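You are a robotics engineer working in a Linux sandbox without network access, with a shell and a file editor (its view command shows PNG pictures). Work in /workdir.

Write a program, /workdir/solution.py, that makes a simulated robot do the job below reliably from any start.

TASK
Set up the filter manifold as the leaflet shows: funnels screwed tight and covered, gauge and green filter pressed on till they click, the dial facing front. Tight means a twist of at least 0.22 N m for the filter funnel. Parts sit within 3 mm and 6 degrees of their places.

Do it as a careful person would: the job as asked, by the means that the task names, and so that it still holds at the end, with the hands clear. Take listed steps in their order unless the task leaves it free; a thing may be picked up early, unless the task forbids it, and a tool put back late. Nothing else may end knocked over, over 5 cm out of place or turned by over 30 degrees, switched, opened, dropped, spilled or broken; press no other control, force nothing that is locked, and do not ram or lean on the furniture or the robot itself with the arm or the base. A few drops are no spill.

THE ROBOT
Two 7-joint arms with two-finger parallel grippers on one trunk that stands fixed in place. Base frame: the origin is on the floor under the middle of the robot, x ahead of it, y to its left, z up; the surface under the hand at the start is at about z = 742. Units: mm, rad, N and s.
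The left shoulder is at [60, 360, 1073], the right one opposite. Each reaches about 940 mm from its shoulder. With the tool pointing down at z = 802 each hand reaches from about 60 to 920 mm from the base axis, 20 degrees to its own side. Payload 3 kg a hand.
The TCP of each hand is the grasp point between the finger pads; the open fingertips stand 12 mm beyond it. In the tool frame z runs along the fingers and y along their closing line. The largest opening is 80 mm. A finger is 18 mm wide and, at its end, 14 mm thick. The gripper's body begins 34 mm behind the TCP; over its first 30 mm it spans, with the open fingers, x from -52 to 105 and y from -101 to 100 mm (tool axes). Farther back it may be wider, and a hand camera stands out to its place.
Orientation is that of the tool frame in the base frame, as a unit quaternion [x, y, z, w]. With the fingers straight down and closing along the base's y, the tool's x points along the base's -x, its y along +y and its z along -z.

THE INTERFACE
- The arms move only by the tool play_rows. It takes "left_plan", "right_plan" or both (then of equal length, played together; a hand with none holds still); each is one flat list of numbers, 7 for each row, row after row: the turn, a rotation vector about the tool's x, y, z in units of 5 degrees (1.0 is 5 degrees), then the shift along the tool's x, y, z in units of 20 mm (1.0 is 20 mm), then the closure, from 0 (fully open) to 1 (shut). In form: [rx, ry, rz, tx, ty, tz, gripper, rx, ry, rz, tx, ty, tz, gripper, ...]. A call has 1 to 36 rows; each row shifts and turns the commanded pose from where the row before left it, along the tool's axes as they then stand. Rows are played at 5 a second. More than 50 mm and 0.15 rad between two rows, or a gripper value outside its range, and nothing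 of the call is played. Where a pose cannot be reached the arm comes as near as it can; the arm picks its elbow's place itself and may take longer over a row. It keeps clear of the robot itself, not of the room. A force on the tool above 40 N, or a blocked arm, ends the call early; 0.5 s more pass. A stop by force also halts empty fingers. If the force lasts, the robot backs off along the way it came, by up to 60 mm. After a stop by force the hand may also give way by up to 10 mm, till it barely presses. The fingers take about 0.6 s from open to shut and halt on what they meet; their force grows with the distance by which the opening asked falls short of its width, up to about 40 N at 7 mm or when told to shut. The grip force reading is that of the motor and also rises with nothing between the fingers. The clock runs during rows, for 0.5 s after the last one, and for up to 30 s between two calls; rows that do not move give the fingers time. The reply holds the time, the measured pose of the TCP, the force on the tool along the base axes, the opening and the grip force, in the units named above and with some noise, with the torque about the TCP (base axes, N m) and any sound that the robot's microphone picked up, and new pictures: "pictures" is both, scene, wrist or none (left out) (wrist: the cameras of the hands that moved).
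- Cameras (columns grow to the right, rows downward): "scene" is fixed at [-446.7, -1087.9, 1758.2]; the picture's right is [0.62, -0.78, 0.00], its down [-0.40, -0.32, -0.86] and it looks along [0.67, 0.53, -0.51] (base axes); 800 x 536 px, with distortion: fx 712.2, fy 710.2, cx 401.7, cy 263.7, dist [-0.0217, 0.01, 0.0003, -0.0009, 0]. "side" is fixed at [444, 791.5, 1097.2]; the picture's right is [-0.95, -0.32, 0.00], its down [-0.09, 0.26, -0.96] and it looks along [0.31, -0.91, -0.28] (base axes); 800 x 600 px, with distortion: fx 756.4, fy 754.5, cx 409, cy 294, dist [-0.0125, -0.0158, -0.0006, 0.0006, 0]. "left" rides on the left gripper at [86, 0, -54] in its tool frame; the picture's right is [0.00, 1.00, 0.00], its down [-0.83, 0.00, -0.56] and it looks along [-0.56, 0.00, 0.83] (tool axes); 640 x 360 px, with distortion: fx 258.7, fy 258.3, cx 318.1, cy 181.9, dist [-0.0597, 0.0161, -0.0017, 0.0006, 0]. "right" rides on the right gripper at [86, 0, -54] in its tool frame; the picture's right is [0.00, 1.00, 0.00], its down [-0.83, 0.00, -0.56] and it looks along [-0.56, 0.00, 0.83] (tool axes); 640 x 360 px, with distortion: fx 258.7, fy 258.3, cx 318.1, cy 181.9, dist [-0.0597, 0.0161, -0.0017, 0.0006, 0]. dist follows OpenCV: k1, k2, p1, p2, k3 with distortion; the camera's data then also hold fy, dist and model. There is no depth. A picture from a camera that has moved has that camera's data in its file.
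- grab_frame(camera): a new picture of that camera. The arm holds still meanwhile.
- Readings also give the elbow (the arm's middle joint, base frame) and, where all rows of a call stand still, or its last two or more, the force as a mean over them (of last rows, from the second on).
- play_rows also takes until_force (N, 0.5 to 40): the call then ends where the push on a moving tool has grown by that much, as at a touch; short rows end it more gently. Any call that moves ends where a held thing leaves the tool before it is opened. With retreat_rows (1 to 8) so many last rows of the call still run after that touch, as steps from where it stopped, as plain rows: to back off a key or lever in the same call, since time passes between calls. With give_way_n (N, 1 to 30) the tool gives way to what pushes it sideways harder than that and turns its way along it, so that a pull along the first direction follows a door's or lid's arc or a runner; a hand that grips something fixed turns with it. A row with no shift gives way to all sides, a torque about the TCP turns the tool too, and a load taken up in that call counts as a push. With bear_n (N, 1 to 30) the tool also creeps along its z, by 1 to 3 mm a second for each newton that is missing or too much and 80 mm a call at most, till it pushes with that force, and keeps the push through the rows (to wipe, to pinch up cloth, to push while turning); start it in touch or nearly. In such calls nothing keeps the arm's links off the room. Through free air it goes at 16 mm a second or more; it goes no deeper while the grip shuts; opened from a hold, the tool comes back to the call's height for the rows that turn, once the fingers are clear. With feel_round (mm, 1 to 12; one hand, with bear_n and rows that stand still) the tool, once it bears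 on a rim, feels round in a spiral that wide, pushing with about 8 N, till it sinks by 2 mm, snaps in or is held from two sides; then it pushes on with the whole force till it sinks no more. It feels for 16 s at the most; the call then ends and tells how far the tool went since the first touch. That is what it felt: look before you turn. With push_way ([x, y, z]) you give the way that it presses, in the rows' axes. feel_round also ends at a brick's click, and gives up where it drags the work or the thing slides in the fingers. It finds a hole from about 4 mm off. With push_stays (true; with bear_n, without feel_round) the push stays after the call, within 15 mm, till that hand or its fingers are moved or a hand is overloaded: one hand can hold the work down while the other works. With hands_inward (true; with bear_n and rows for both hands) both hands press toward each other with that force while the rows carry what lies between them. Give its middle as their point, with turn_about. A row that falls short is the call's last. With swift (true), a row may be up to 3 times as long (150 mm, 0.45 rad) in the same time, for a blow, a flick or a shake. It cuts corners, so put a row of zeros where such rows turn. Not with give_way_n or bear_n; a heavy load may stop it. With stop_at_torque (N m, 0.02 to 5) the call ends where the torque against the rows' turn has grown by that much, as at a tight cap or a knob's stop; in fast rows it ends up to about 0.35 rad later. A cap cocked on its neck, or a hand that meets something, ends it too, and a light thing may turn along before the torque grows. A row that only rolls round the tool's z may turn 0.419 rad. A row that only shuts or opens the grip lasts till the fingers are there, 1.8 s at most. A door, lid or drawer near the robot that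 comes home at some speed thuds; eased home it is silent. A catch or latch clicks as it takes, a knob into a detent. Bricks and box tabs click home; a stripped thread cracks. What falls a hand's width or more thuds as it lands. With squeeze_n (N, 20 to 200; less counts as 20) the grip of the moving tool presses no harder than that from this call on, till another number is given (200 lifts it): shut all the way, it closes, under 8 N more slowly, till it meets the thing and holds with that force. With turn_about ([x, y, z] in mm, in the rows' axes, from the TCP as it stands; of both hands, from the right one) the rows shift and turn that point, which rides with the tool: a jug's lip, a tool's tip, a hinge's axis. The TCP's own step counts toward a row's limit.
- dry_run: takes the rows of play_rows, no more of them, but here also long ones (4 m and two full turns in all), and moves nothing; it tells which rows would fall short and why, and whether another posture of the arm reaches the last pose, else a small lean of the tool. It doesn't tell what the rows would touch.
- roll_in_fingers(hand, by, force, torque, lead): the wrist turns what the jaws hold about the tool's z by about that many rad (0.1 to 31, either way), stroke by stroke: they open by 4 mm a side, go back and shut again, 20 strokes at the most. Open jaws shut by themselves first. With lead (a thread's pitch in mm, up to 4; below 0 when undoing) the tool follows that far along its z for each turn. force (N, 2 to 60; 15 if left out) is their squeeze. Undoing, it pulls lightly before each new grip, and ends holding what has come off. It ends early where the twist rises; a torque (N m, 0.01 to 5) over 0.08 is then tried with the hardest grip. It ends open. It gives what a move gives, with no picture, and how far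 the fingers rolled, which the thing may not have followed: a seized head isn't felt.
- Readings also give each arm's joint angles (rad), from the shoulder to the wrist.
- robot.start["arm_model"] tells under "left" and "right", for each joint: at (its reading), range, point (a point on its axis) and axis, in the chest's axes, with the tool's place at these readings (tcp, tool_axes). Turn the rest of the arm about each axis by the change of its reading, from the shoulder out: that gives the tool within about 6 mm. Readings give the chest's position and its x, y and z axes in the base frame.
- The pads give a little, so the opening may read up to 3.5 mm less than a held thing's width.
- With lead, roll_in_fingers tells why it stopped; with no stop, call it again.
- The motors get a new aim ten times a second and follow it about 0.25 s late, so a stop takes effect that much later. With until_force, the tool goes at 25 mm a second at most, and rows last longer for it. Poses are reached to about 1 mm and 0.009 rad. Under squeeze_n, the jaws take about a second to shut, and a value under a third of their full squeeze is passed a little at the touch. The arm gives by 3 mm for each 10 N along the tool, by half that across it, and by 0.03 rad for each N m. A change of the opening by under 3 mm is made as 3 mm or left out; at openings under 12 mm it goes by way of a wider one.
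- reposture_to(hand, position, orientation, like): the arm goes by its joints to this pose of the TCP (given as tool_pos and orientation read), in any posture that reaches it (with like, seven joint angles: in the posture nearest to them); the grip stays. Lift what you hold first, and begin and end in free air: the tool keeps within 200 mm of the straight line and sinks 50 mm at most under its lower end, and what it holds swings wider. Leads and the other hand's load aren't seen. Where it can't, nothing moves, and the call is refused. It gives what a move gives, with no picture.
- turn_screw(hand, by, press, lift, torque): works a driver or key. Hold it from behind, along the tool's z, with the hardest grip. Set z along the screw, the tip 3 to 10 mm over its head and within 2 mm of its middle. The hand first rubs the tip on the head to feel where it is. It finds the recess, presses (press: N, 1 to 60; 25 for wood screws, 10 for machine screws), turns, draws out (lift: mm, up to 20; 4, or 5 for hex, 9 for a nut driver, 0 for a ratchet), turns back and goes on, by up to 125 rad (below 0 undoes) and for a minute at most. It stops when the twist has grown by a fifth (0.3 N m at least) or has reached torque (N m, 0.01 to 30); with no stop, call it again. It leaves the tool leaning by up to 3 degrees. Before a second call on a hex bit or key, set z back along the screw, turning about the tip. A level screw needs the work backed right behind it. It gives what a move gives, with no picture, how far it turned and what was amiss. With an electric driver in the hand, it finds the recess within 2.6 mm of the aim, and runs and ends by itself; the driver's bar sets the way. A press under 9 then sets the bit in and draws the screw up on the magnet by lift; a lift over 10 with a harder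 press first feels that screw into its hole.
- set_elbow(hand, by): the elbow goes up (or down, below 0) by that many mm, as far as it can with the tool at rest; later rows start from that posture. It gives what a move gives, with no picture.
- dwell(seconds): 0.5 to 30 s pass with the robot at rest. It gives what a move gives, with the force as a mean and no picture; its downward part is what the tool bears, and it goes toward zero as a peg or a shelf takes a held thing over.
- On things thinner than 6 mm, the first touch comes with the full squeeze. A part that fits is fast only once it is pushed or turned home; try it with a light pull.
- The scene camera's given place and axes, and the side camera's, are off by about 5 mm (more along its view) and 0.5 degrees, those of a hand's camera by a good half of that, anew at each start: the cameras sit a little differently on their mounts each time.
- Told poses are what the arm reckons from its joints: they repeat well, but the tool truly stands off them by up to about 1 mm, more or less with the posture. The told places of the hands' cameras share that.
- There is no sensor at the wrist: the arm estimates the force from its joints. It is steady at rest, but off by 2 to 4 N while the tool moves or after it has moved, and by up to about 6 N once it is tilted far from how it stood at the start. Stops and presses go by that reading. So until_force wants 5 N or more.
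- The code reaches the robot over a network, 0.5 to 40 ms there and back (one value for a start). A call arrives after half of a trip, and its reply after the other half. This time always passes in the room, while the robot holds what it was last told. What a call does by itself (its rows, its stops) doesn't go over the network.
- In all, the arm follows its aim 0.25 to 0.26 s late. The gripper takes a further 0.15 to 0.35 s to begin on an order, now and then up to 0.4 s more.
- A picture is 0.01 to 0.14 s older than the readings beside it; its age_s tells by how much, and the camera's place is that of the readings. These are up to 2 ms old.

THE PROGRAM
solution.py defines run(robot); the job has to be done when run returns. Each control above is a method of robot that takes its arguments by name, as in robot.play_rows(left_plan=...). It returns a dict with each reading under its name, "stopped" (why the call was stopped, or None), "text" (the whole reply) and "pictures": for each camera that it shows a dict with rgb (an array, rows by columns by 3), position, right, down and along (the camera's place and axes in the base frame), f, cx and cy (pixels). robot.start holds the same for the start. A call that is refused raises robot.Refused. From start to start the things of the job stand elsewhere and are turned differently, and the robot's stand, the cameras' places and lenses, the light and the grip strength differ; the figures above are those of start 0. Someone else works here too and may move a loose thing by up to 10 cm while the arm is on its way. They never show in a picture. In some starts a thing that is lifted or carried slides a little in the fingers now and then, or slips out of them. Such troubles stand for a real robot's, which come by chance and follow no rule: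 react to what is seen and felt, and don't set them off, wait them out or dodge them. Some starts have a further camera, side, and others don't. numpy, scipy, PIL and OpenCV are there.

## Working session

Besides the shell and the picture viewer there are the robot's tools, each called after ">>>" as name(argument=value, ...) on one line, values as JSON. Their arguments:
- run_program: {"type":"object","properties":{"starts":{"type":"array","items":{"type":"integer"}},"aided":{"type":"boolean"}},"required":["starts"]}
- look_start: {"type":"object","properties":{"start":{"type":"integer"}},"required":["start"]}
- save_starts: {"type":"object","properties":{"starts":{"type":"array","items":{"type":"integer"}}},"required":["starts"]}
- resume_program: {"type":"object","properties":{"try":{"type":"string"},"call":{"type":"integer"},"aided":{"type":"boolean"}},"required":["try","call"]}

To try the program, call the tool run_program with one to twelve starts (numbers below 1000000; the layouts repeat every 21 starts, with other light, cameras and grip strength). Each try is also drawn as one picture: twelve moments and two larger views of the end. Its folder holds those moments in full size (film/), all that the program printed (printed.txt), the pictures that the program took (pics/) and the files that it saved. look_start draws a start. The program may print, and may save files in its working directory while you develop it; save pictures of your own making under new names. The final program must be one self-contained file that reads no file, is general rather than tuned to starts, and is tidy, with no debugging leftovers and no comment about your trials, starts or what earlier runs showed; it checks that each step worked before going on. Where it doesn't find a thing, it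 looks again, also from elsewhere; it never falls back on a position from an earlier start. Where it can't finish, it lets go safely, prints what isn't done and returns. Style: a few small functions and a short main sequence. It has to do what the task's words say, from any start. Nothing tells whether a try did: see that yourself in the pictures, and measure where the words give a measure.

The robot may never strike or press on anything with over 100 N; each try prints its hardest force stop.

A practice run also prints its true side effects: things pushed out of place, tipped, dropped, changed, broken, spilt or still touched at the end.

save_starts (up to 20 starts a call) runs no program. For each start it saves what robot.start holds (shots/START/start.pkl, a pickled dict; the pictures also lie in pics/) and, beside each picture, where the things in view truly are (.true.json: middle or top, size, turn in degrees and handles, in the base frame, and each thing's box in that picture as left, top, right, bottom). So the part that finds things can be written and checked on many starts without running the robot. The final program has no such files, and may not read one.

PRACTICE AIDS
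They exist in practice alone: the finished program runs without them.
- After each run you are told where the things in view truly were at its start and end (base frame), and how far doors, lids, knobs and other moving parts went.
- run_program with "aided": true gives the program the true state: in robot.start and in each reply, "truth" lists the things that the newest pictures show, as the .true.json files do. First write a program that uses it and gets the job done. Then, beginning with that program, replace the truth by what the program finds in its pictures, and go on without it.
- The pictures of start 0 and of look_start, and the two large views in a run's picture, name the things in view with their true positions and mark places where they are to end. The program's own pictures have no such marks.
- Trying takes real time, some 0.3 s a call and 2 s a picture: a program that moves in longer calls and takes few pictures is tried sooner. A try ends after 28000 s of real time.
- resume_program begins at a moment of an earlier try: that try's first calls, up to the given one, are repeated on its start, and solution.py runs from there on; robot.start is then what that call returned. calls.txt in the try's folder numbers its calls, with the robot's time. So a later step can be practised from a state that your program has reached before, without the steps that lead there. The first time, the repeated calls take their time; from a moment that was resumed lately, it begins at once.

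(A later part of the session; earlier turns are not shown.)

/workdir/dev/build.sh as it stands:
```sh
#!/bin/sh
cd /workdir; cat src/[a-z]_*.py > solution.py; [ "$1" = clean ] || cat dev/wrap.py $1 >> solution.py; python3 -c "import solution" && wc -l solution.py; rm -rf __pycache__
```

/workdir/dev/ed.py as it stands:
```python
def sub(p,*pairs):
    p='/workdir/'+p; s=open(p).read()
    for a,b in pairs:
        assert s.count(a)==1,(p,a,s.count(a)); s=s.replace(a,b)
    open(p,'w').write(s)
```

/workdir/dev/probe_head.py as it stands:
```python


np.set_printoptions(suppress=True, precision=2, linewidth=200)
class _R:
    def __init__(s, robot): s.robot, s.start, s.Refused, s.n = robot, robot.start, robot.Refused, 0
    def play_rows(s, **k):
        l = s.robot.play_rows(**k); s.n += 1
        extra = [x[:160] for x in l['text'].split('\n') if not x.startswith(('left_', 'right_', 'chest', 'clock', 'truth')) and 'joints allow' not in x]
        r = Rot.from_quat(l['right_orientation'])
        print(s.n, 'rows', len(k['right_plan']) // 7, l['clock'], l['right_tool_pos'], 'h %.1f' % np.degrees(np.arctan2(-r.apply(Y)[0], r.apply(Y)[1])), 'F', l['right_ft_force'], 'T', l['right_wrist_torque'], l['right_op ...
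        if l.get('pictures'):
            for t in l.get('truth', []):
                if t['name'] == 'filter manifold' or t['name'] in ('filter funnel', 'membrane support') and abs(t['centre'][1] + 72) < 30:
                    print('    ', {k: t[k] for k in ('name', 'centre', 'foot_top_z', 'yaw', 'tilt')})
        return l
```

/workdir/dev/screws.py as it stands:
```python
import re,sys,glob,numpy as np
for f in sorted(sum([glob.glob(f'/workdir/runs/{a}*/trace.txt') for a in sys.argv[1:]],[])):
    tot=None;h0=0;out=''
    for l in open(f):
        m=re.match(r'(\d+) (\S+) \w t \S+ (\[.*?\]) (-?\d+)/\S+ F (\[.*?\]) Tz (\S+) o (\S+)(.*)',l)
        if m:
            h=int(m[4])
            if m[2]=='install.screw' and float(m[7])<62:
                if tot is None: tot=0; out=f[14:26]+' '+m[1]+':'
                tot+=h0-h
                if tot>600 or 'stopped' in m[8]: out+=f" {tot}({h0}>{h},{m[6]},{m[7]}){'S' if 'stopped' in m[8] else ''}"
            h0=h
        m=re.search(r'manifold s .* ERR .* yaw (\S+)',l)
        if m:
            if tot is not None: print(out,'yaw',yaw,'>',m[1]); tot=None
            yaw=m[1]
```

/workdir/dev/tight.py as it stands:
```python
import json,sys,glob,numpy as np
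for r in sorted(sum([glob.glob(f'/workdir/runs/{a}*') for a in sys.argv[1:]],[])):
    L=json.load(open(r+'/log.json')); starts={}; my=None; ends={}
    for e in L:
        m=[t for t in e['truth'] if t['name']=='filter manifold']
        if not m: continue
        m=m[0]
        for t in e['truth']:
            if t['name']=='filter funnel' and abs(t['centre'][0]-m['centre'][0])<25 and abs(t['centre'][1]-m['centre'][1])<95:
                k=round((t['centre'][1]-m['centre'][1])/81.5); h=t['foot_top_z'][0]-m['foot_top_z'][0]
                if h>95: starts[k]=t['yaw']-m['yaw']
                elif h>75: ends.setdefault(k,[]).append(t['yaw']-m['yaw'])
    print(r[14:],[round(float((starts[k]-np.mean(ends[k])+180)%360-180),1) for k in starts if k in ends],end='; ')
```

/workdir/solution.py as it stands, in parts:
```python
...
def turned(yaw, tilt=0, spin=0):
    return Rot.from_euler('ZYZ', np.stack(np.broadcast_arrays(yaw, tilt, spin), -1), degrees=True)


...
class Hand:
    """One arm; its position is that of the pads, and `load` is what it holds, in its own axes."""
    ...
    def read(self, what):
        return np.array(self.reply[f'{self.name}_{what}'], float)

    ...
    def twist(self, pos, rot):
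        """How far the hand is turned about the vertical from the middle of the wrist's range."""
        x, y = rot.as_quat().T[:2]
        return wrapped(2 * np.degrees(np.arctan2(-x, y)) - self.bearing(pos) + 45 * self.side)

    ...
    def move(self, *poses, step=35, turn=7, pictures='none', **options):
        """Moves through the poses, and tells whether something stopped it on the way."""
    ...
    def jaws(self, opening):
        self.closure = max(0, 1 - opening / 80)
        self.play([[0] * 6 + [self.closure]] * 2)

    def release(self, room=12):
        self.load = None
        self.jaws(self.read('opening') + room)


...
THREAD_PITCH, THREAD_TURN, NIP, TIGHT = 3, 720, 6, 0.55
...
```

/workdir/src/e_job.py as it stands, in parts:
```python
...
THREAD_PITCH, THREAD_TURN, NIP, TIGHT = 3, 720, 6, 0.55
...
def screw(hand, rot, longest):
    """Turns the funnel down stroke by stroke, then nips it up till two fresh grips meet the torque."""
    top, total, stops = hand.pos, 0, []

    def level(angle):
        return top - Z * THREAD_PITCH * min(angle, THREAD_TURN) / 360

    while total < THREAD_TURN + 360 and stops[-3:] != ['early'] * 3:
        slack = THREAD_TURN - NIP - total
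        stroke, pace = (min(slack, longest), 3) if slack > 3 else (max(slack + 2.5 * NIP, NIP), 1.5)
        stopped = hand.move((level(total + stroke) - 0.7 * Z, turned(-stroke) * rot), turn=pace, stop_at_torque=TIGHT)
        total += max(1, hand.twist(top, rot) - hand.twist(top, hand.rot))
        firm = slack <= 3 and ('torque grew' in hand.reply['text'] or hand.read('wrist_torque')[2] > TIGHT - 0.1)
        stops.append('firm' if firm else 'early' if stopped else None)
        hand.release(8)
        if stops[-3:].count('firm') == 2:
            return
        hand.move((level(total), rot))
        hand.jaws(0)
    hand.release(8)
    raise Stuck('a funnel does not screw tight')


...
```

>>> resume_program(try="031_start316", call=214, aided=true)

```text
start 316: the program ran to its end; ended at 591 s after 6 calls; force stops 0; side effects: none; picture: runs/033_start316/film.png
truly, at the start (base frame, mm): membrane support middle [649.0, 232.0, 761.0], turned -93.0 degrees; funnel cover middle [611.0, -513.0, 761.0], turned -94.0 degrees; membrane support middle [749.0, 227.0, 761.0], turned -93.0 degrees; funnel cover middle [710.0, -520.0, 761.0], turned -94.0 degrees; membrane support middle [849.0, 221.0, 761.0], turned -93.0 degrees; funnel cover middle [810.0, -527.0, 761.0], turned -94.0 degrees; filter funnel middle [618.0, -403.0, 787.0], turned -94.0 degrees; filter funnel middle [718.0, -410.0, 787.0], turned -94.0 degrees; filter funnel middle [818.0, -417.0, 787.0], turned -94.0 degrees; vacuum gauge middle [678.0, 125.0, 780.0], turned -93.0 degrees; pump guard filter middle [808.0, 118.0, 771.0], turned -93.0 degrees; membrane tray middle [746.0, 172.0, 753.0], turned -93.0 degrees; white plug middle [651.0, 366.0, 750.0], turned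 -4.0 degrees; red plug middle [684.0, 364.0, 750.0], turned -4.0 degrees; green plug middle [616.0, 369.0, 750.0], turned -4.0 degrees; yellow plug middle [715.0, 362.0, 750.0], turned -4.0 degrees
truly, at the end (base frame, mm): membrane support middle [796.0, -154.0, 830.0], turned -107.0 degrees; funnel cover middle [611.0, -513.0, 761.0], turned -94.0 degrees; funnel cover middle [710.0, -520.0, 761.0], turned -94.0 degrees; membrane support middle [790.0, -235.0, 830.0], turned -125.0 degrees; funnel cover middle [810.0, -527.0, 761.0], turned -94.0 degrees; filter funnel middle [620.0, -402.0, 787.0], turned -97.0 degrees; filter funnel middle [801.0, -72.0, 863.0], turned -26.0 degrees; filter funnel middle [818.0, -417.0, 787.0], turned -94.0 degrees; vacuum gauge middle [806.0, -3.0, 833.0], turned -94.0 degrees; pump guard filter middle [786.0, -306.0, 823.0], turned -57.0 degrees; filter manifold middle [796.0, -154.0, 788.0], turned -94.0 degrees; manifold leaflet middle [1076.0, -126.0, 876.0], turned -92.0 degrees; bench fermenter middle [803.0, 519.0, 825.0], turned -94.0 degrees; green plug middle [616.0, 369.0, 750.0], turned -4.0 degrees; membrane tray middle [746.0, 172.0, 753.0], turned -93.0 degrees; white plug middle [651.0, 366.0, 750.0], turned -4.0 degrees
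1 rows 2 583.1 [799.6, -75.5, 894.9] h 55.9 F [-1.0, -1.2, 3.5] T [-0.37, 0.19, 0.15] 57.0 
     {'name': 'filter funnel', 'centre': [802.0, -72.0, 863.0], 'foot_top_z': [823.0, 903.0], 'yaw': -24.0, 'tilt': 0}
     {'name': 'filter manifold', 'centre': [796.0, -154.0, 788.0], 'foot_top_z': [743.0, 833.0], 'yaw': -94.0, 'tilt': 0}
pull
2 rows 13 585.5 [799.5, -75.5, 895.0] h 55.8 F [-0.4, -0.5, 1.9] T [-0.62, 0.08, -0.38] 57.0 ["stopped in row 9 (right hand): the force on the tool changed by as much as was asked; the commanded pose now lies on the row's line, as far along as the tool go"]
     {'name': 'filter funnel', 'centre': [802.0, -72.0, 863.0], 'foot_top_z': [823.0, 903.0], 'yaw': -25.0, 'tilt': 0}
     {'name': 'filter manifold', 'centre': [796.0, -154.0, 788.0], 'foot_top_z': [743.0, 833.0], 'yaw': -94.0, 'tilt': 0}
down
3 rows 4 587.0 [799.5, -75.5, 895.0] h 55.8 F [0.0, 1.3, 1.9] T [-0.29, 0.07, -0.16] 57.0 ["stopped in row 4 (right hand): the force on the tool changed by as much as was asked; the commanded pose now lies on the row's line, as far along as the tool go"]
     {'name': 'filter funnel', 'centre': [802.0, -72.0, 863.0], 'foot_top_z': [823.0, 903.0], 'yaw': -24.0, 'tilt': 0}
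     {'name': 'filter manifold', 'centre': [796.0, -154.0, 788.0], 'foot_top_z': [743.0, 833.0], 'yaw': -94.0, 'tilt': 0}
turn
4 rows 11 588.8 [800.7, -73.5, 894.9] h 46.1 F [0.4, -0.2, 2.5] T [0.27, 0.62, 0.29] 57.7 ['stopped in row 5 (right hand): the torque grew by the amount asked; the commanded pose is now the measured one']
     {'name': 'filter funnel', 'centre': [801.0, -72.0, 863.0], 'foot_top_z': [823.0, 903.0], 'yaw': -26.0, 'tilt': 0}
     {'name': 'filter manifold', 'centre': [796.0, -154.0, 788.0], 'foot_top_z': [743.0, 833.0], 'yaw': -94.0, 'tilt': 0}
5 rows 2 589.9 [800.7, -73.5, 894.9] h 46.7 F [-0.6, 1.4, 1.3] T [-0.4, 0.18, -0.23] 65.8 
6 rows 2 590.8 [800.1, -73.4, 925.2] h 46.7 F [-0.5, 2.6, 1.0] T [-0.41, 0.0, -0.07] 65.8 
     {'name': 'filter funnel', 'centre': [801.0, -72.0, 863.0], 'foot_top_z': [823.0, 903.0], 'yaw': -26.0, 'tilt': 0}
     {'name': 'filter manifold', 'centre': [796.0, -154.0, 788.0], 'foot_top_z': [743.0, 833.0], 'yaw': -94.0, 'tilt': 0}
```

```bash
cd /workdir && cat src/[a-z]_*.py dev/probe_head.py > solution.py && cat >> solution.py <<'E'
def run(robot):
    print([x for x in robot.start['text'].split('\n') if not x.startswith(('left_', 'chest', 'truth'))])
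    hand = Hand(_R(robot), 'right', -1)
    hand.closure = 1
    pos, rot = hand.pos, hand.rot
    hand.move((pos, rot), pictures='wrist')
    print('down')
    hand.move((np.r_[pos[:2], 886], rot), step=1.5, until_force=6, pictures='wrist')
    hand.move((np.r_[pos[:2], 886], rot), step=1.5, until_force=6, pictures='wrist')
    print('turn')
    hand.move((hand.pos, turned(-30) * rot), turn=3, stop_at_torque=TIGHT, pictures='wrist')
E
```

```text
(no output)
```

>>> resume_program(try="031_start316", call=213, aided=true)

```text
start 316: the program ran to its end; ended at 585 s after 4 calls; force stops 0; side effects: vm funnel1 is still touched; picture: runs/034_start316/film.png
truly, at the start (base frame, mm): membrane support middle [649.0, 232.0, 761.0], turned -93.0 degrees; funnel cover middle [611.0, -513.0, 761.0], turned -94.0 degrees; membrane support middle [749.0, 227.0, 761.0], turned -93.0 degrees; funnel cover middle [710.0, -520.0, 761.0], turned -94.0 degrees; membrane support middle [849.0, 221.0, 761.0], turned -93.0 degrees; funnel cover middle [810.0, -527.0, 761.0], turned -94.0 degrees; filter funnel middle [618.0, -403.0, 787.0], turned -94.0 degrees; filter funnel middle [718.0, -410.0, 787.0], turned -94.0 degrees; filter funnel middle [818.0, -417.0, 787.0], turned -94.0 degrees; vacuum gauge middle [678.0, 125.0, 780.0], turned -93.0 degrees; pump guard filter middle [808.0, 118.0, 771.0], turned -93.0 degrees; membrane tray middle [746.0, 172.0, 753.0], turned -93.0 degrees; white plug middle [651.0, 366.0, 750.0], turned -4.0 degrees; red plug middle [684.0, 364.0, 750.0], turned -4.0 degrees; green plug middle [616.0, 369.0, 750.0], turned -4.0 degrees; yellow plug middle [715.0, 362.0, 750.0], turned -4.0 degrees
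truly, at the end (base frame, mm): membrane support middle [796.0, -154.0, 830.0], turned -107.0 degrees; funnel cover middle [611.0, -513.0, 761.0], turned -94.0 degrees; membrane support middle [802.0, -73.0, 830.0], turned -82.0 degrees; funnel cover middle [710.0, -520.0, 761.0], turned -94.0 degrees; membrane support middle [791.0, -235.0, 830.0], turned -126.0 degrees; funnel cover middle [810.0, -527.0, 761.0], turned -94.0 degrees; filter funnel middle [620.0, -402.0, 787.0], turned -97.0 degrees; filter funnel middle [802.0, -72.0, 863.0], turned -24.0 degrees; filter funnel middle [818.0, -417.0, 787.0], turned -94.0 degrees; vacuum gauge middle [807.0, -2.0, 833.0], turned -94.0 degrees; pump guard filter middle [786.0, -306.0, 823.0], turned -57.0 degrees; filter manifold middle [796.0, -154.0, 788.0], turned -94.0 degrees; manifold leaflet middle [1076.0, -126.0, 876.0], turned -92.0 degrees; membrane tray middle [746.0, 172.0, 753.0], turned -93.0 degrees; bench fermenter middle [803.0, 519.0, 825.0], turned -94.0 degrees; green plug middle [616.0, 369.0, 750.0], turned -4.0 degrees
ht_opening: 57.7', 'right_grip_force: 27.2', 'right_joint angles: [-0.129, 0.948, 0.623, 1.382, -0.283, 0.628, -0.668]', 'right_elbow: [360.1, -351.0, 1203.0]', "right joints allow a turn about the tool's z of: [3.142, -3.316]"]
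1 rows 2 581.2 [800.4, -74.7, 894.8] h 61.0 F [-0.3, 0.4, 2.7] T [-0.31, 0.56, 0.43] 57.7 
     {'name': 'membrane support', 'centre': [801.0, -73.0, 830.0], 'foot_top_z': [817.0, 843.0], 'yaw': -82.0, 'tilt': 0}
     {'name': 'filter funnel', 'centre': [802.0, -72.0, 863.0], 'foot_top_z': [823.0, 903.0], 'yaw': -24.0, 'tilt': 0}
     {'name': 'filter manifold', 'centre': [796.0, -154.0, 788.0], 'foot_top_z': [743.0, 833.0], 'yaw': -94.0, 'tilt': 0}
down
2 rows 5 582.6 [800.4, -74.7, 894.8] h 61.2 F [-1.6, 1.0, 3.3] T [-0.37, 0.39, 0.46] 57.7 ["stopped in row 4 (right hand): the force on the tool changed by as much as was asked; the commanded pose now lies on the row's line, as far along as the tool go"]
     {'name': 'membrane support', 'centre': [801.0, -73.0, 830.0], 'foot_top_z': [817.0, 843.0], 'yaw': -82.0, 'tilt': 0}
     {'name': 'filter funnel', 'centre': [802.0, -72.0, 863.0], 'foot_top_z': [823.0, 903.0], 'yaw': -24.0, 'tilt': 0}
     {'name': 'filter manifold', 'centre': [796.0, -154.0, 788.0], 'foot_top_z': [743.0, 833.0], 'yaw': -94.0, 'tilt': 0}
3 rows 5 583.9 [800.4, -74.7, 894.8] h 61.3 F [-1.6, 2.0, 1.7] T [-0.75, -0.34, -0.35] 57.7 ["stopped in row 4 (right hand): the force on the tool changed by as much as was asked; the commanded pose now lies on the row's line, as far along as the tool go"]
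     {'name': 'membrane support', 'centre': [801.0, -73.0, 830.0], 'foot_top_z': [817.0, 843.0], 'yaw': -82.0, 'tilt': 0}
     {'name': 'filter funnel', 'centre': [802.0, -72.0, 863.0], 'foot_top_z': [823.0, 903.0], 'yaw': -24.0, 'tilt': 0}
     {'name': 'filter manifold', 'centre': [796.0, -154.0, 788.0], 'foot_top_z': [743.0, 833.0], 'yaw': -94.0, 'tilt': 0}
turn
4 rows 12 585.4 [799.5, -75.8, 894.7] h 54.4 F [-1.0, 1.9, 2.3] T [-0.25, 0.44, 0.51] 57.0 ['stopped in row 4 (right hand): the torque grew by the amount asked; the commanded pose is now the measured one']
     {'name': 'membrane support', 'centre': [802.0, -73.0, 830.0], 'foot_top_z': [817.0, 843.0], 'yaw': -82.0, 'tilt': 0}
     {'name': 'filter funnel', 'centre': [802.0, -72.0, 863.0], 'foot_top_z': [823.0, 903.0], 'yaw': -24.0, 'tilt': 0}
     {'name': 'filter manifold', 'centre': [796.0, -154.0, 788.0], 'foot_top_z': [743.0, 833.0], 'yaw': -94.0, 'tilt': 0}
```

```bash
cd /workdir && sed -n 160,216p runs/031_start316/calls.txt | awk '{printf "%s:%.1f ", $1,$2-p; p=$2}'; echo; cat dev/x_torque.py; python3 dev/screws.py 023 | cut -c1-260; python3 dev/tight.py 022 023; cat src/[a-z]_*.py dev/probe_head.py > solution.py && cat >> solution.py <<'E'
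def run(robot):
    hand = Hand(robot, 'right', -1)
    hand.closure = 1
    pos, rot = hand.pos, hand.rot
    def yaw():
        hand.move((hand.pos, hand.rot), pictures='wrist')
        return [t['yaw'] for t in hand.reply['truth'] if t['name'] == 'filter funnel' and t['centre'][2] > 850]
    def stroke(angle, pace, torque):
        hand.move((pos - 0.7 * Z, turned(-angle) * rot), turn=pace, stop_at_torque=torque)
        out = '%s%.0f(%.2f)' % ('S' * ('torque grew' in hand.reply['text']), hand.twist(pos, rot) - hand.twist(pos, hand.rot), hand.read('wrist_torque')[2])
        hand.release(8)
        hand.move((pos, rot))
        hand.jaws(0)
        return out
    for angle, pace, torque in ((6, 1.5, .55), (6, 1.5, .4), (6, 1.5, .3), (18, 1.5, .55), (18, 3, .55), (18, 1.5, .45), (18, 1.5, .7), (18, 1.5, .9)):
        print(angle, pace, torque, *[stroke(angle, pace, torque) for _ in range(6)], yaw())
E
```

```text
160:395.2 161:1.5 162:1.5 163:1.7 164:1.6 165:1.4 166:1.7 167:1.7 168:1.5 169:33.1 170:1.3 171:2.2 172:2.0 173:1.6 174:6.7 175:1.6 176:1.2 177:3.7 178:7.0 179:1.3 180:3.3 181:1.8 182:6.8 183:1.3 184:3.3 185:1.8 186:7.5 187:1.8 188:3.3 189:1.8 190:9.4 191:1.1 192:3.3 193:1.8 194:7.7 195:1.8 196:3.3 197:1.8 198:8.7 199:1.9 200:3.3 201:1.8 202:6.7 203:1.8 204:3.3 205:1.6 206:6.3 207:1.4 208:3.1 209:1.3 210:2.6 211:1.2 212:1.1 213:1.8 214:1.9 215:1.1 216:1.0 
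def run(robot):
    h=Hand(robot,'right',-1); h.closure=1; p=h.pos; r0=h.rot
    h.move((p-1.3*Z,turned(-76)*r0),turn=3)
    for i in range(30):
        h.play([np.r_[h.rot.inv().apply(-Z)/5,0,0,0,1],[0]*6+[1],[0]*6+[1]],pictures='wrist' if i%3==2 else 'none')
        T=[(t['name'][-5:],t['yaw']) for t in h.reply.get('truth',[]) if t['name']=='filter manifold' or t['name']=='filter funnel' and norm(np.array(t['centre'][:2])-p[:2])<20] if i%3==2 else ''
        print(i,'%.1f'%(630+h.twist(p,r0)-h.twist(p,h.rot)),h.read('wrist_torque')[2],*T)
023_start140 173: 631(68>-23,-0.01,58.0) 713(67>-15,0.0,58.0) 727(67>53,0.16,56.9)S 727(67>67,0.01,57.8)S yaw -3.0 > -3.0
023_start140 221: 633(102>11,-0.15,58.0) 716(101>18,-0.21,58.0) 725(101>92,-0.67,57.8)S 730(102>97,0.2,57.8)S yaw -3.0 > -4.0
023_start140 269: 629(111>22,0.02,56.9) 713(112>28,-0.02,57.1) 727(112>98,-0.26,57.1)S 728(112>111,-0.8,58.0)S yaw -4.0 > -4.0
023_start141 135: 628(68>-22,-0.02,57.0) 712(67>-17,0.11,56.6) 726(67>53,0.26,57.1) 731(68>63,0.55,57.4) 731(67>67,-0.2,57.6)S yaw 3.0 > 2.0
023_start141 187: 649(83>18,0.08,57.9) 714(84>19,0.02,57.9) 724(83>73,-0.41,57.4)S 726(83>81,0.23,57.8)S yaw 2.0 > 2.0
023_start141 247: 631(93>23,-0.15,57.8) 701(93>23,-0.03,57.9) 714(93>80,-0.18,57.9) 724(93>83,-0.69,57.3)S 725(93>92,-0.24,57.9)S yaw 2.0 > 2.0
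023_start142 137: 629(71>-19,0.16,57.9) 714(71>-14,0.18,58.0) 725(71>60,0.17,57.4)S 729(71>67,-0.39,57.8)S yaw 1.0 > 1.0
023_start142 203: 680(96>11,0.13,58.0) 714(96>62,-0.05,57.8) 725(96>85,-0.06,57.2)S 726(96>95,-0.34,57.8)S yaw 1.0 > 1.0
023_start142 256: 680(106>21,0.05,57.8) 713(106>73,0.05,57.0) 723(106>96,0.15,58.0)S 724(106>105,-0.33,56.9)S yaw 1.0 > 1.0
023_start143 130: 629(70>-20,-0.12,57.7) 713(70>-14,-0.17,58.0) 728(70>55,0.14,56.8) 729(70>69,-0.71,57.7)S 729(70>70,0.27,57.5)S yaw 0.0 > 0.0
023_start143 182: 641(100>20,-0.16,58.0) 714(100>27,-0.2,57.0) 725(100>89,-0.33,58.0)S 726(101>100,-0.63,57.5)S yaw 0.0 > 0.0
023_start143 234: 630(105>15,-0.2,57.5) 715(106>21,-0.17,57.5) 724(105>96,0.18,58.0)S 727(106>103,-0.56,57.0)S yaw 0.0 > 0.0
023_start144 181: 630(68>-22,0.03,57.7) 714(68>-16,-0.01,57.8) 726(68>56,-0.27,57.8)S 727(68>67,0.47,57.1)S yaw -2.0 > -2.0
023_start144 229: 627(102>13,0.1,58.0) 711(103>19,0.07,57.5) 720(103>94,-0.25,58.0)S 721(103>102,-0.17,57.3)S yaw -2.0 > -2.0
023_start144 277: 630(113>23,0.07,58.0) 714(113>29,0.27,57.7) 721(113>106,-0.18,58.0)S 722(113>112,-0.29,57.7)S yaw -2.0 > -2.0
023_start145 177: 187(71>64,0.17,57.8)S 639(71>-19,-0.21,57.7) 716(71>-6,-0.31,57.5) 731(71>56,0.33,57.1) 733(71>69,-0.36,57.5)S 733(71>71,0.11,57.4)S yaw 1.0 > 1.0
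023_start145 233: 643(96>15,-0.13,58.0) 716(96>23,-0.09,56.8) 728(96>84,-0.34,57.5)S 729(96>95,0.09,57.5)S yaw 1.0 > 1.0
023_start145 285: 681(106>21,-0.12,58.0) 714(106>73,0.07,57.3) 729(106>91,0.11,57.1) 730(106>105,0.6,57.5)S 730(106>106,-0.4,57.4)S yaw 1.0 > 1.0
023_start146 142: 630(70>-21,0.1,58.0) 715(70>-15,0.1,58.0) 728(70>57,-0.05,57.8)S 729(70>69,0.36,57.2)S yaw -1.0 > -1.0
023_start146 208: 675(94>19,0.1,57.8) 713(94>56,0.21,56.8) 721(94>86,-0.25,57.6)S 723(94>92,-0.27,56.8)S yaw -1.0 > -1.0
023_start146 264: 632(104>14,0.06,57.6) 715(104>21,-0.13,57.6) 721(104>98,-0.18,57.6)S 724(105>102,-0.37,57.4)S yaw -1.0 > -1.0
023_start147 142: 632(67>-23,0.31,57.0) 715(67>-16,-0.02,57.0) 724(67>58,0.19,57.8)S 727(67>64,0.24,57.0)S yaw -3.0 > -3.0
023_start147 203: 640(97>17,0.06,57.8) 715(97>22,0.15,57.0) 729(97>83,0.16,57.4)S 729(97>97,0.38,57.4)S yaw -3.0 > -3.0
023_start147 255: 629(102>12,0.08,57.4) 714(102>17,-0.14,57.4) 723(102>93,-0.72,57.8)S 724(102>101,-0.4,57.0)S yaw -3.0 > -4.0
023_start148 159: 630(66>-24,0.07,57.5) 713(66>-17,0.02,57.4) 723(66>56,-0.17,58.0)S 724(67>66,-0.48,57.0)S yaw -4.0 > -4.0
023_start148 207: 630(106>16,0.1,57.4) 714(106>22,0.02,57.0) 720(106>100,0.5,57.8)S 728(106>98,0.39,57.7) 731(106>103,-0.39,56.9)S yaw -4.0 > -5.0
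023_start148 259: 634(116>26,0.16,58.0) 716(115>33,-0.04,58.0) 731(116>101,-0.2,56.9) 732(115>114,-0.17,57.8)S 733(116>115,-0.18,57.8)S yaw -5.0 > -5.0
023_start149 143: 630(59>-31,0.3,57.7) 715(59>-26,0.23,58.0) 729(59>45,0.22,57.1) 732(58>55,-0.31,57.6)S 735(59>56,0.38,57.1)S yaw -6.0 > -7.0
023_start149 195: 635(104>13,0.1,57.3) 718(104>21,0.19,56.9) 724(103>97,-0.08,57.6)S 725(103>102,-0.55,57.2)S yaw -7.0 > -8.0
023_start149 243: 631(108>18,0.09,56.9) 715(108>24,0.09,56.9) 723(108>100,-0.09,57.6)S 727(107>103,-0.49,56.9)S yaw -8.0 > -7.0
023_start150 127: 632(66>-23,-0.15,57.5) 716(67>-17,0.16,57.5) 728(67>55,-0.29,57.8)S 729(67>66,-0.59,57.0)S yaw -4.0 > -4.0
023_start150 175: 680(102>16,-0.04,57.8) 715(102>67,-0.1,57.2) 723(102>94,-0.1,57.8)S 726(102>99,0.01,57.0)S yaw -4.0 > -5.0
023_start150 229: 631(102>12,-0.05,57.0) 715(102>18,-0.11,57.0) 724(102>93,-0.24,57.5)S 729(102>97,0.93,57.0) yaw -5.0 > -5.0
023_start151 128: 631(71>-19,0.07,57.6) 714(71>-12,-0.04,57.6) 722(71>63,-0.01,57.5)S 726(71>67,-0.24,57.7)S yaw 1.0 > 1.0
023_start151 176: 675(91>16,-0.05,57.3) 714(91>52,-0.08,58.0) 726(91>79,-0.18,57.5)S 728(91>89,0.44,57.9)S yaw 1.0 > 1.0
023_start151 232: 640(101>21,0.02,57.5) 714(101>27,-0.12,57.7) 724(101>91,-0.53,57.1)S 729(101>96,0.97,58.0) yaw 1.0 > 0.0
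022_start130 [8.0, 6.0, 7.0]; 022_start131 [7.3, 9.6, 8.5]; 022_start134 [7.3, 6.0, 6.0]; 022_start135 [6.3, 5.0, 9.0]; 022_start136 [6.0, 6.0, 8.0]; 022_start137 []; 022_start138 [6.1, 8.0, 11.0]; 022_start139 []; 023_start140 [5.2, 10.0, 7.0]; 023_start141 [9.0, 6.0, 7.0]; 023_start142 [10.0, 8.8, 7.0]; 023_start143 [7.0, 8.0, 9.0]; 023_start144 [7.0, 7.0, 7.0]; 023_start145 [7.0, 7.0, 8.0]; 023_start146 [7.0, 6.0, 8.0]; 023_start147 [8.0, 6.2, 8.0]; 023_start148 [6.1, 9.0, 7.0]; 023_start149 [9.8, 8.0, 10.0]; 023_start150 [7.0, 9.0, 8.0]; 023_start151 [7.4, 8.2, 9.0]; 
```

>>> resume_program(try="031_start316", call=213, aided=true)

```text
start 316: the program ran to its end; ended at 907 s after 200 calls; force stops 0; side effects: vm funnel1 is still touched; picture: runs/035_start316/film.png
truly, at the start (base frame, mm): membrane support middle [649.0, 232.0, 761.0], turned -93.0 degrees; funnel cover middle [611.0, -513.0, 761.0], turned -94.0 degrees; membrane support middle [749.0, 227.0, 761.0], turned -93.0 degrees; funnel cover middle [710.0, -520.0, 761.0], turned -94.0 degrees; membrane support middle [849.0, 221.0, 761.0], turned -93.0 degrees; funnel cover middle [810.0, -527.0, 761.0], turned -94.0 degrees; filter funnel middle [618.0, -403.0, 787.0], turned -94.0 degrees; filter funnel middle [718.0, -410.0, 787.0], turned -94.0 degrees; filter funnel middle [818.0, -417.0, 787.0], turned -94.0 degrees; vacuum gauge middle [678.0, 125.0, 780.0], turned -93.0 degrees; pump guard filter middle [808.0, 118.0, 771.0], turned -93.0 degrees; membrane tray middle [746.0, 172.0, 753.0], turned -93.0 degrees; white plug middle [651.0, 366.0, 750.0], turned -4.0 degrees; red plug middle [684.0, 364.0, 750.0], turned -4.0 degrees; green plug middle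 [616.0, 369.0, 750.0], turned -4.0 degrees; yellow plug middle [715.0, 362.0, 750.0], turned -4.0 degrees
truly, at the end (base frame, mm): membrane support middle [810.0, -121.0, 830.0], turned -114.0 degrees; funnel cover middle [611.0, -513.0, 761.0], turned -94.0 degrees; funnel cover middle [710.0, -520.0, 761.0], turned -94.0 degrees; membrane support middle [794.0, -201.0, 830.0], turned -132.0 degrees; funnel cover middle [810.0, -527.0, 761.0], turned -94.0 degrees; filter funnel middle [620.0, -402.0, 787.0], turned -97.0 degrees; filter funnel middle [827.0, -41.0, 863.0], turned -36.0 degrees; filter funnel middle [818.0, -417.0, 787.0], turned -94.0 degrees; vacuum gauge middle [840.0, 28.0, 833.0], turned -101.0 degrees; pump guard filter middle [781.0, -271.0, 823.0], turned -65.0 degrees; filter manifold middle [811.0, -122.0, 788.0], turned -101.0 degrees; manifold leaflet middle [1076.0, -126.0, 876.0], turned -92.0 degrees; membrane tray middle [746.0, 172.0, 753.0], turned -93.0 degrees; bench fermenter middle [803.0, 519.0, 825.0], turned -94.0 degrees; green plug middle [616.0, 369.0, 750.0], turned -4.0 degrees; white plug middle [651.0, 366.0, 750.0], turned -4.0 degrees
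6 1.5 0.55 S2(-0.40) 5(-0.02) 6(0.27) 6(0.33) 5(0.05) S4(0.02) [-24.0]
6 1.5 0.4 6(0.19) S3(0.10) S0(0.01) S1(-0.36) 6(0.54) 6(0.28) [-24.0]
6 1.5 0.3 6(0.27) 6(0.10) S1(-0.37) S-1(0.12) S1(-0.46) S-0(0.22) [-24.0]
18 1.5 0.55 S14(0.52) 17(0.91) S10(-0.67) S10(-0.62) S10(-0.72) S12(0.48) [-28.0]
18 3 0.55 S12(-0.27) S15(-0.17) S11(0.35) S11(-0.09) S11(-0.50) S6(-0.35) [-28.0]
18 1.5 0.45 S10(0.27) S3(0.02) S12(0.42) S14(-0.12) S16(0.39) S13(-0.41) [-29.0]
18 1.5 0.7 S12(-0.32) 17(0.63) S14(0.33) S12(-0.44) S12(0.29) S12(-0.14) [-30.0]
18 1.5 0.9 17(0.86) 18(0.13) 18(-0.12) 18(-0.01) 9(-0.15) 18(0.05) [-36.0]
```

```bash
cd /workdir && dev/build.sh clean; f=$(grep -l "^29 7[0-9][0-9]\.[0-9]" runs/*/printed.txt); echo $f; cat $f | head -70
```

```text
1222 solution.py
runs/018_start105/printed.txt
0 706.8 -0.15
1 708.0 -0.09
2 709.1 -0.06 ('unnel', -19.0) ('ifold', -93.0)
3 710.2 -0.01
4 710.8 -0.03
5 712.0 -0.09 ('unnel', -22.0) ('ifold', -93.0)
6 713.0 -0.07
7 714.1 0.01
8 715.3 0.02 ('unnel', -25.0) ('ifold', -93.0)
9 715.9 -0.16
10 717.1 -0.07
11 718.1 -0.07 ('unnel', -28.0) ('ifold', -93.0)
12 719.1 0.01
13 720.2 -0.11
14 720.9 -0.15 ('unnel', -31.0) ('ifold', -93.0)
15 721.7 0.09
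16 722.4 0.03
17 723.4 0.35 ('unnel', -33.0) ('ifold', -93.0)
18 724.4 0.2
19 725.2 0.06
20 725.7 0.47 ('unnel', -36.0) ('ifold', -93.0)
21 726.7 0.88
22 727.4 0.35
23 728.7 0.64 ('unnel', -38.0) ('ifold', -94.0)
24 729.4 0.63
25 730.7 0.93
26 731.2 1.01 ('unnel', -39.0) ('ifold', -94.0)
27 732.6 0.85
28 733.3 0.89
29 734.3 0.09 ('unnel', -41.0) ('ifold', -95.0)
```

```bash
cd /workdir && python3 - <<'E'
exec(open('dev/ed.py').read())
sub('src/e_job.py',
("""    top, total, stops = hand.pos, 0, []
""","""    top, total, felt = hand.pos, 0, []
"""),
("""    while total < THREAD_TURN + 360 and stops[-3:] != ['early'] * 3:
        slack = THREAD_TURN - NIP - total
        stroke, pace = (min(slack, longest), 3) if slack > 3 else (max(slack + 2.5 * NIP, NIP), 1.5)
""","""    while total < THREAD_TURN + 360 and felt[-3:] != ['blocked'] * 3:
        slack = THREAD_TURN - NIP - total
        nipping, nip = slack <= 3, 3 * NIP if 'soft' in felt else max(slack + 2.5 * NIP, NIP)
        stroke, pace = (min(nip, longest), 1.5) if nipping else (min(slack, longest), 3)
"""),
("""        firm = slack <= 3 and ('torque grew' in hand.reply['text'] or hand.read('wrist_torque')[2] > TIGHT - 0.1)
        stops.append('firm' if firm else 'early' if stopped else None)
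        hand.release(8)
        if stops[-3:].count('firm') == 2:
""","""        resists = 'torque grew' in hand.reply['text'] or (nipping and hand.read('wrist_torque')[2] > TIGHT - 0.1)
        firm = resists and total > THREAD_TURN - 45
        felt.append('firm' if firm else 'blocked' if stopped else 'soft' if nipping else 'free')
        hand.release(8)
        if felt[-3:].count('firm') == 2:
"""))
E
cat src/[a-z]_*.py dev/probe_head.py > solution.py && cat >> solution.py <<'E'
THREAD_TURN = -4
def run(robot):
    hand = Hand(robot, 'right', -1)
    hand.closure = 1
    pos, rot = hand.pos, hand.rot
    move = hand.move
    def logged(*a, **k):
        r = move(*a, **k)
        if 'stop_at_torque' in k: print('%s%.0f(%.2f)' % ('S' * r, hand.twist(pos, rot) - hand.twist(pos, hand.rot), hand.read('wrist_torque')[2]), end=' ')
        return r
    hand.move = logged
    for _ in range(5):
        screw(hand, rot, 90)
        hand.move((pos, rot), pictures='wrist')
        print([(t['yaw'], t['centre']) for t in hand.reply['truth'] if t['name'] == 'filter manifold' or t['name'] == 'filter funnel' and t['centre'][2] > 850])
        hand.jaws(0)
    hand.release()
E
```

```text
(no output)
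```

>>> resume_program(try="031_start316", call=213, aided=true)

```text
start 316: the program ran to its end; ended at 695 s after 69 calls; force stops 0; side effects: none; picture: runs/036_start316/film.png
truly, at the start (base frame, mm): membrane support middle [649.0, 232.0, 761.0], turned -93.0 degrees; funnel cover middle [611.0, -513.0, 761.0], turned -94.0 degrees; membrane support middle [749.0, 227.0, 761.0], turned -93.0 degrees; funnel cover middle [710.0, -520.0, 761.0], turned -94.0 degrees; membrane support middle [849.0, 221.0, 761.0], turned -93.0 degrees; funnel cover middle [810.0, -527.0, 761.0], turned -94.0 degrees; filter funnel middle [618.0, -403.0, 787.0], turned -94.0 degrees; filter funnel middle [718.0, -410.0, 787.0], turned -94.0 degrees; filter funnel middle [818.0, -417.0, 787.0], turned -94.0 degrees; vacuum gauge middle [678.0, 125.0, 780.0], turned -93.0 degrees; pump guard filter middle [808.0, 118.0, 771.0], turned -93.0 degrees; membrane tray middle [746.0, 172.0, 753.0], turned -93.0 degrees; white plug middle [651.0, 366.0, 750.0], turned -4.0 degrees; red plug middle [684.0, 364.0, 750.0], turned -4.0 degrees; green plug middle [616.0, 369.0, 750.0], turned -4.0 degrees; yellow plug middle [715.0, 362.0, 750.0], turned -4.0 degrees
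truly, at the end (base frame, mm): membrane support middle [797.0, -150.0, 830.0], turned -108.0 degrees; funnel cover middle [611.0, -513.0, 761.0], turned -94.0 degrees; funnel cover middle [710.0, -520.0, 761.0], turned -94.0 degrees; membrane support middle [790.0, -231.0, 830.0], turned -126.0 degrees; funnel cover middle [810.0, -527.0, 761.0], turned -94.0 degrees; filter funnel middle [620.0, -402.0, 787.0], turned -97.0 degrees; filter funnel middle [805.0, -68.0, 863.0], turned -29.0 degrees; filter funnel middle [818.0, -417.0, 787.0], turned -94.0 degrees; vacuum gauge middle [811.0, 1.0, 833.0], turned -95.0 degrees; pump guard filter middle [784.0, -302.0, 823.0], turned -58.0 degrees; filter manifold middle [797.0, -150.0, 788.0], turned -95.0 degrees; manifold leaflet middle [1076.0, -126.0, 876.0], turned -92.0 degrees; membrane tray middle [746.0, 172.0, 753.0], turned -93.0 degrees; bench fermenter middle [803.0, 519.0, 825.0], turned -94.0 degrees; green plug middle [616.0, 369.0, 750.0], turned -4.0 degrees; white plug middle [651.0, 366.0, 750.0], turned -4.0 degrees
6(0.00) S3(-0.66) S11(-0.21) [(-26.0, [802.0, -72.0, 863.0]), (-94.0, [796.0, -154.0, 788.0])]
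6(0.38) S12(-0.18) S9(-0.71) [(-27.0, [803.0, -72.0, 863.0]), (-94.0, [797.0, -154.0, 788.0])]
6(0.31) S11(-0.42) 17(0.74) [(-28.0, [803.0, -71.0, 863.0]), (-94.0, [797.0, -153.0, 788.0])]
6(-0.02) 17(0.33) S14(-0.10) S12(-0.32) [(-28.0, [804.0, -70.0, 863.0]), (-95.0, [797.0, -151.0, 788.0])]
6(0.08) S14(0.25) 17(0.17) S1(-0.63) [(-29.0, [804.0, -68.0, 863.0]), (-95.0, [797.0, -150.0, 788.0])]
```

```bash
cd /workdir && dev/build.sh clean && cp solution.py dev/final_v4.py && awk 'length>120' solution.py | wc -l; python3 -m pyflakes solution.py 2>&1 | head
```

```text
1224 solution.py
0
python3.13: No module named pyflakes
```

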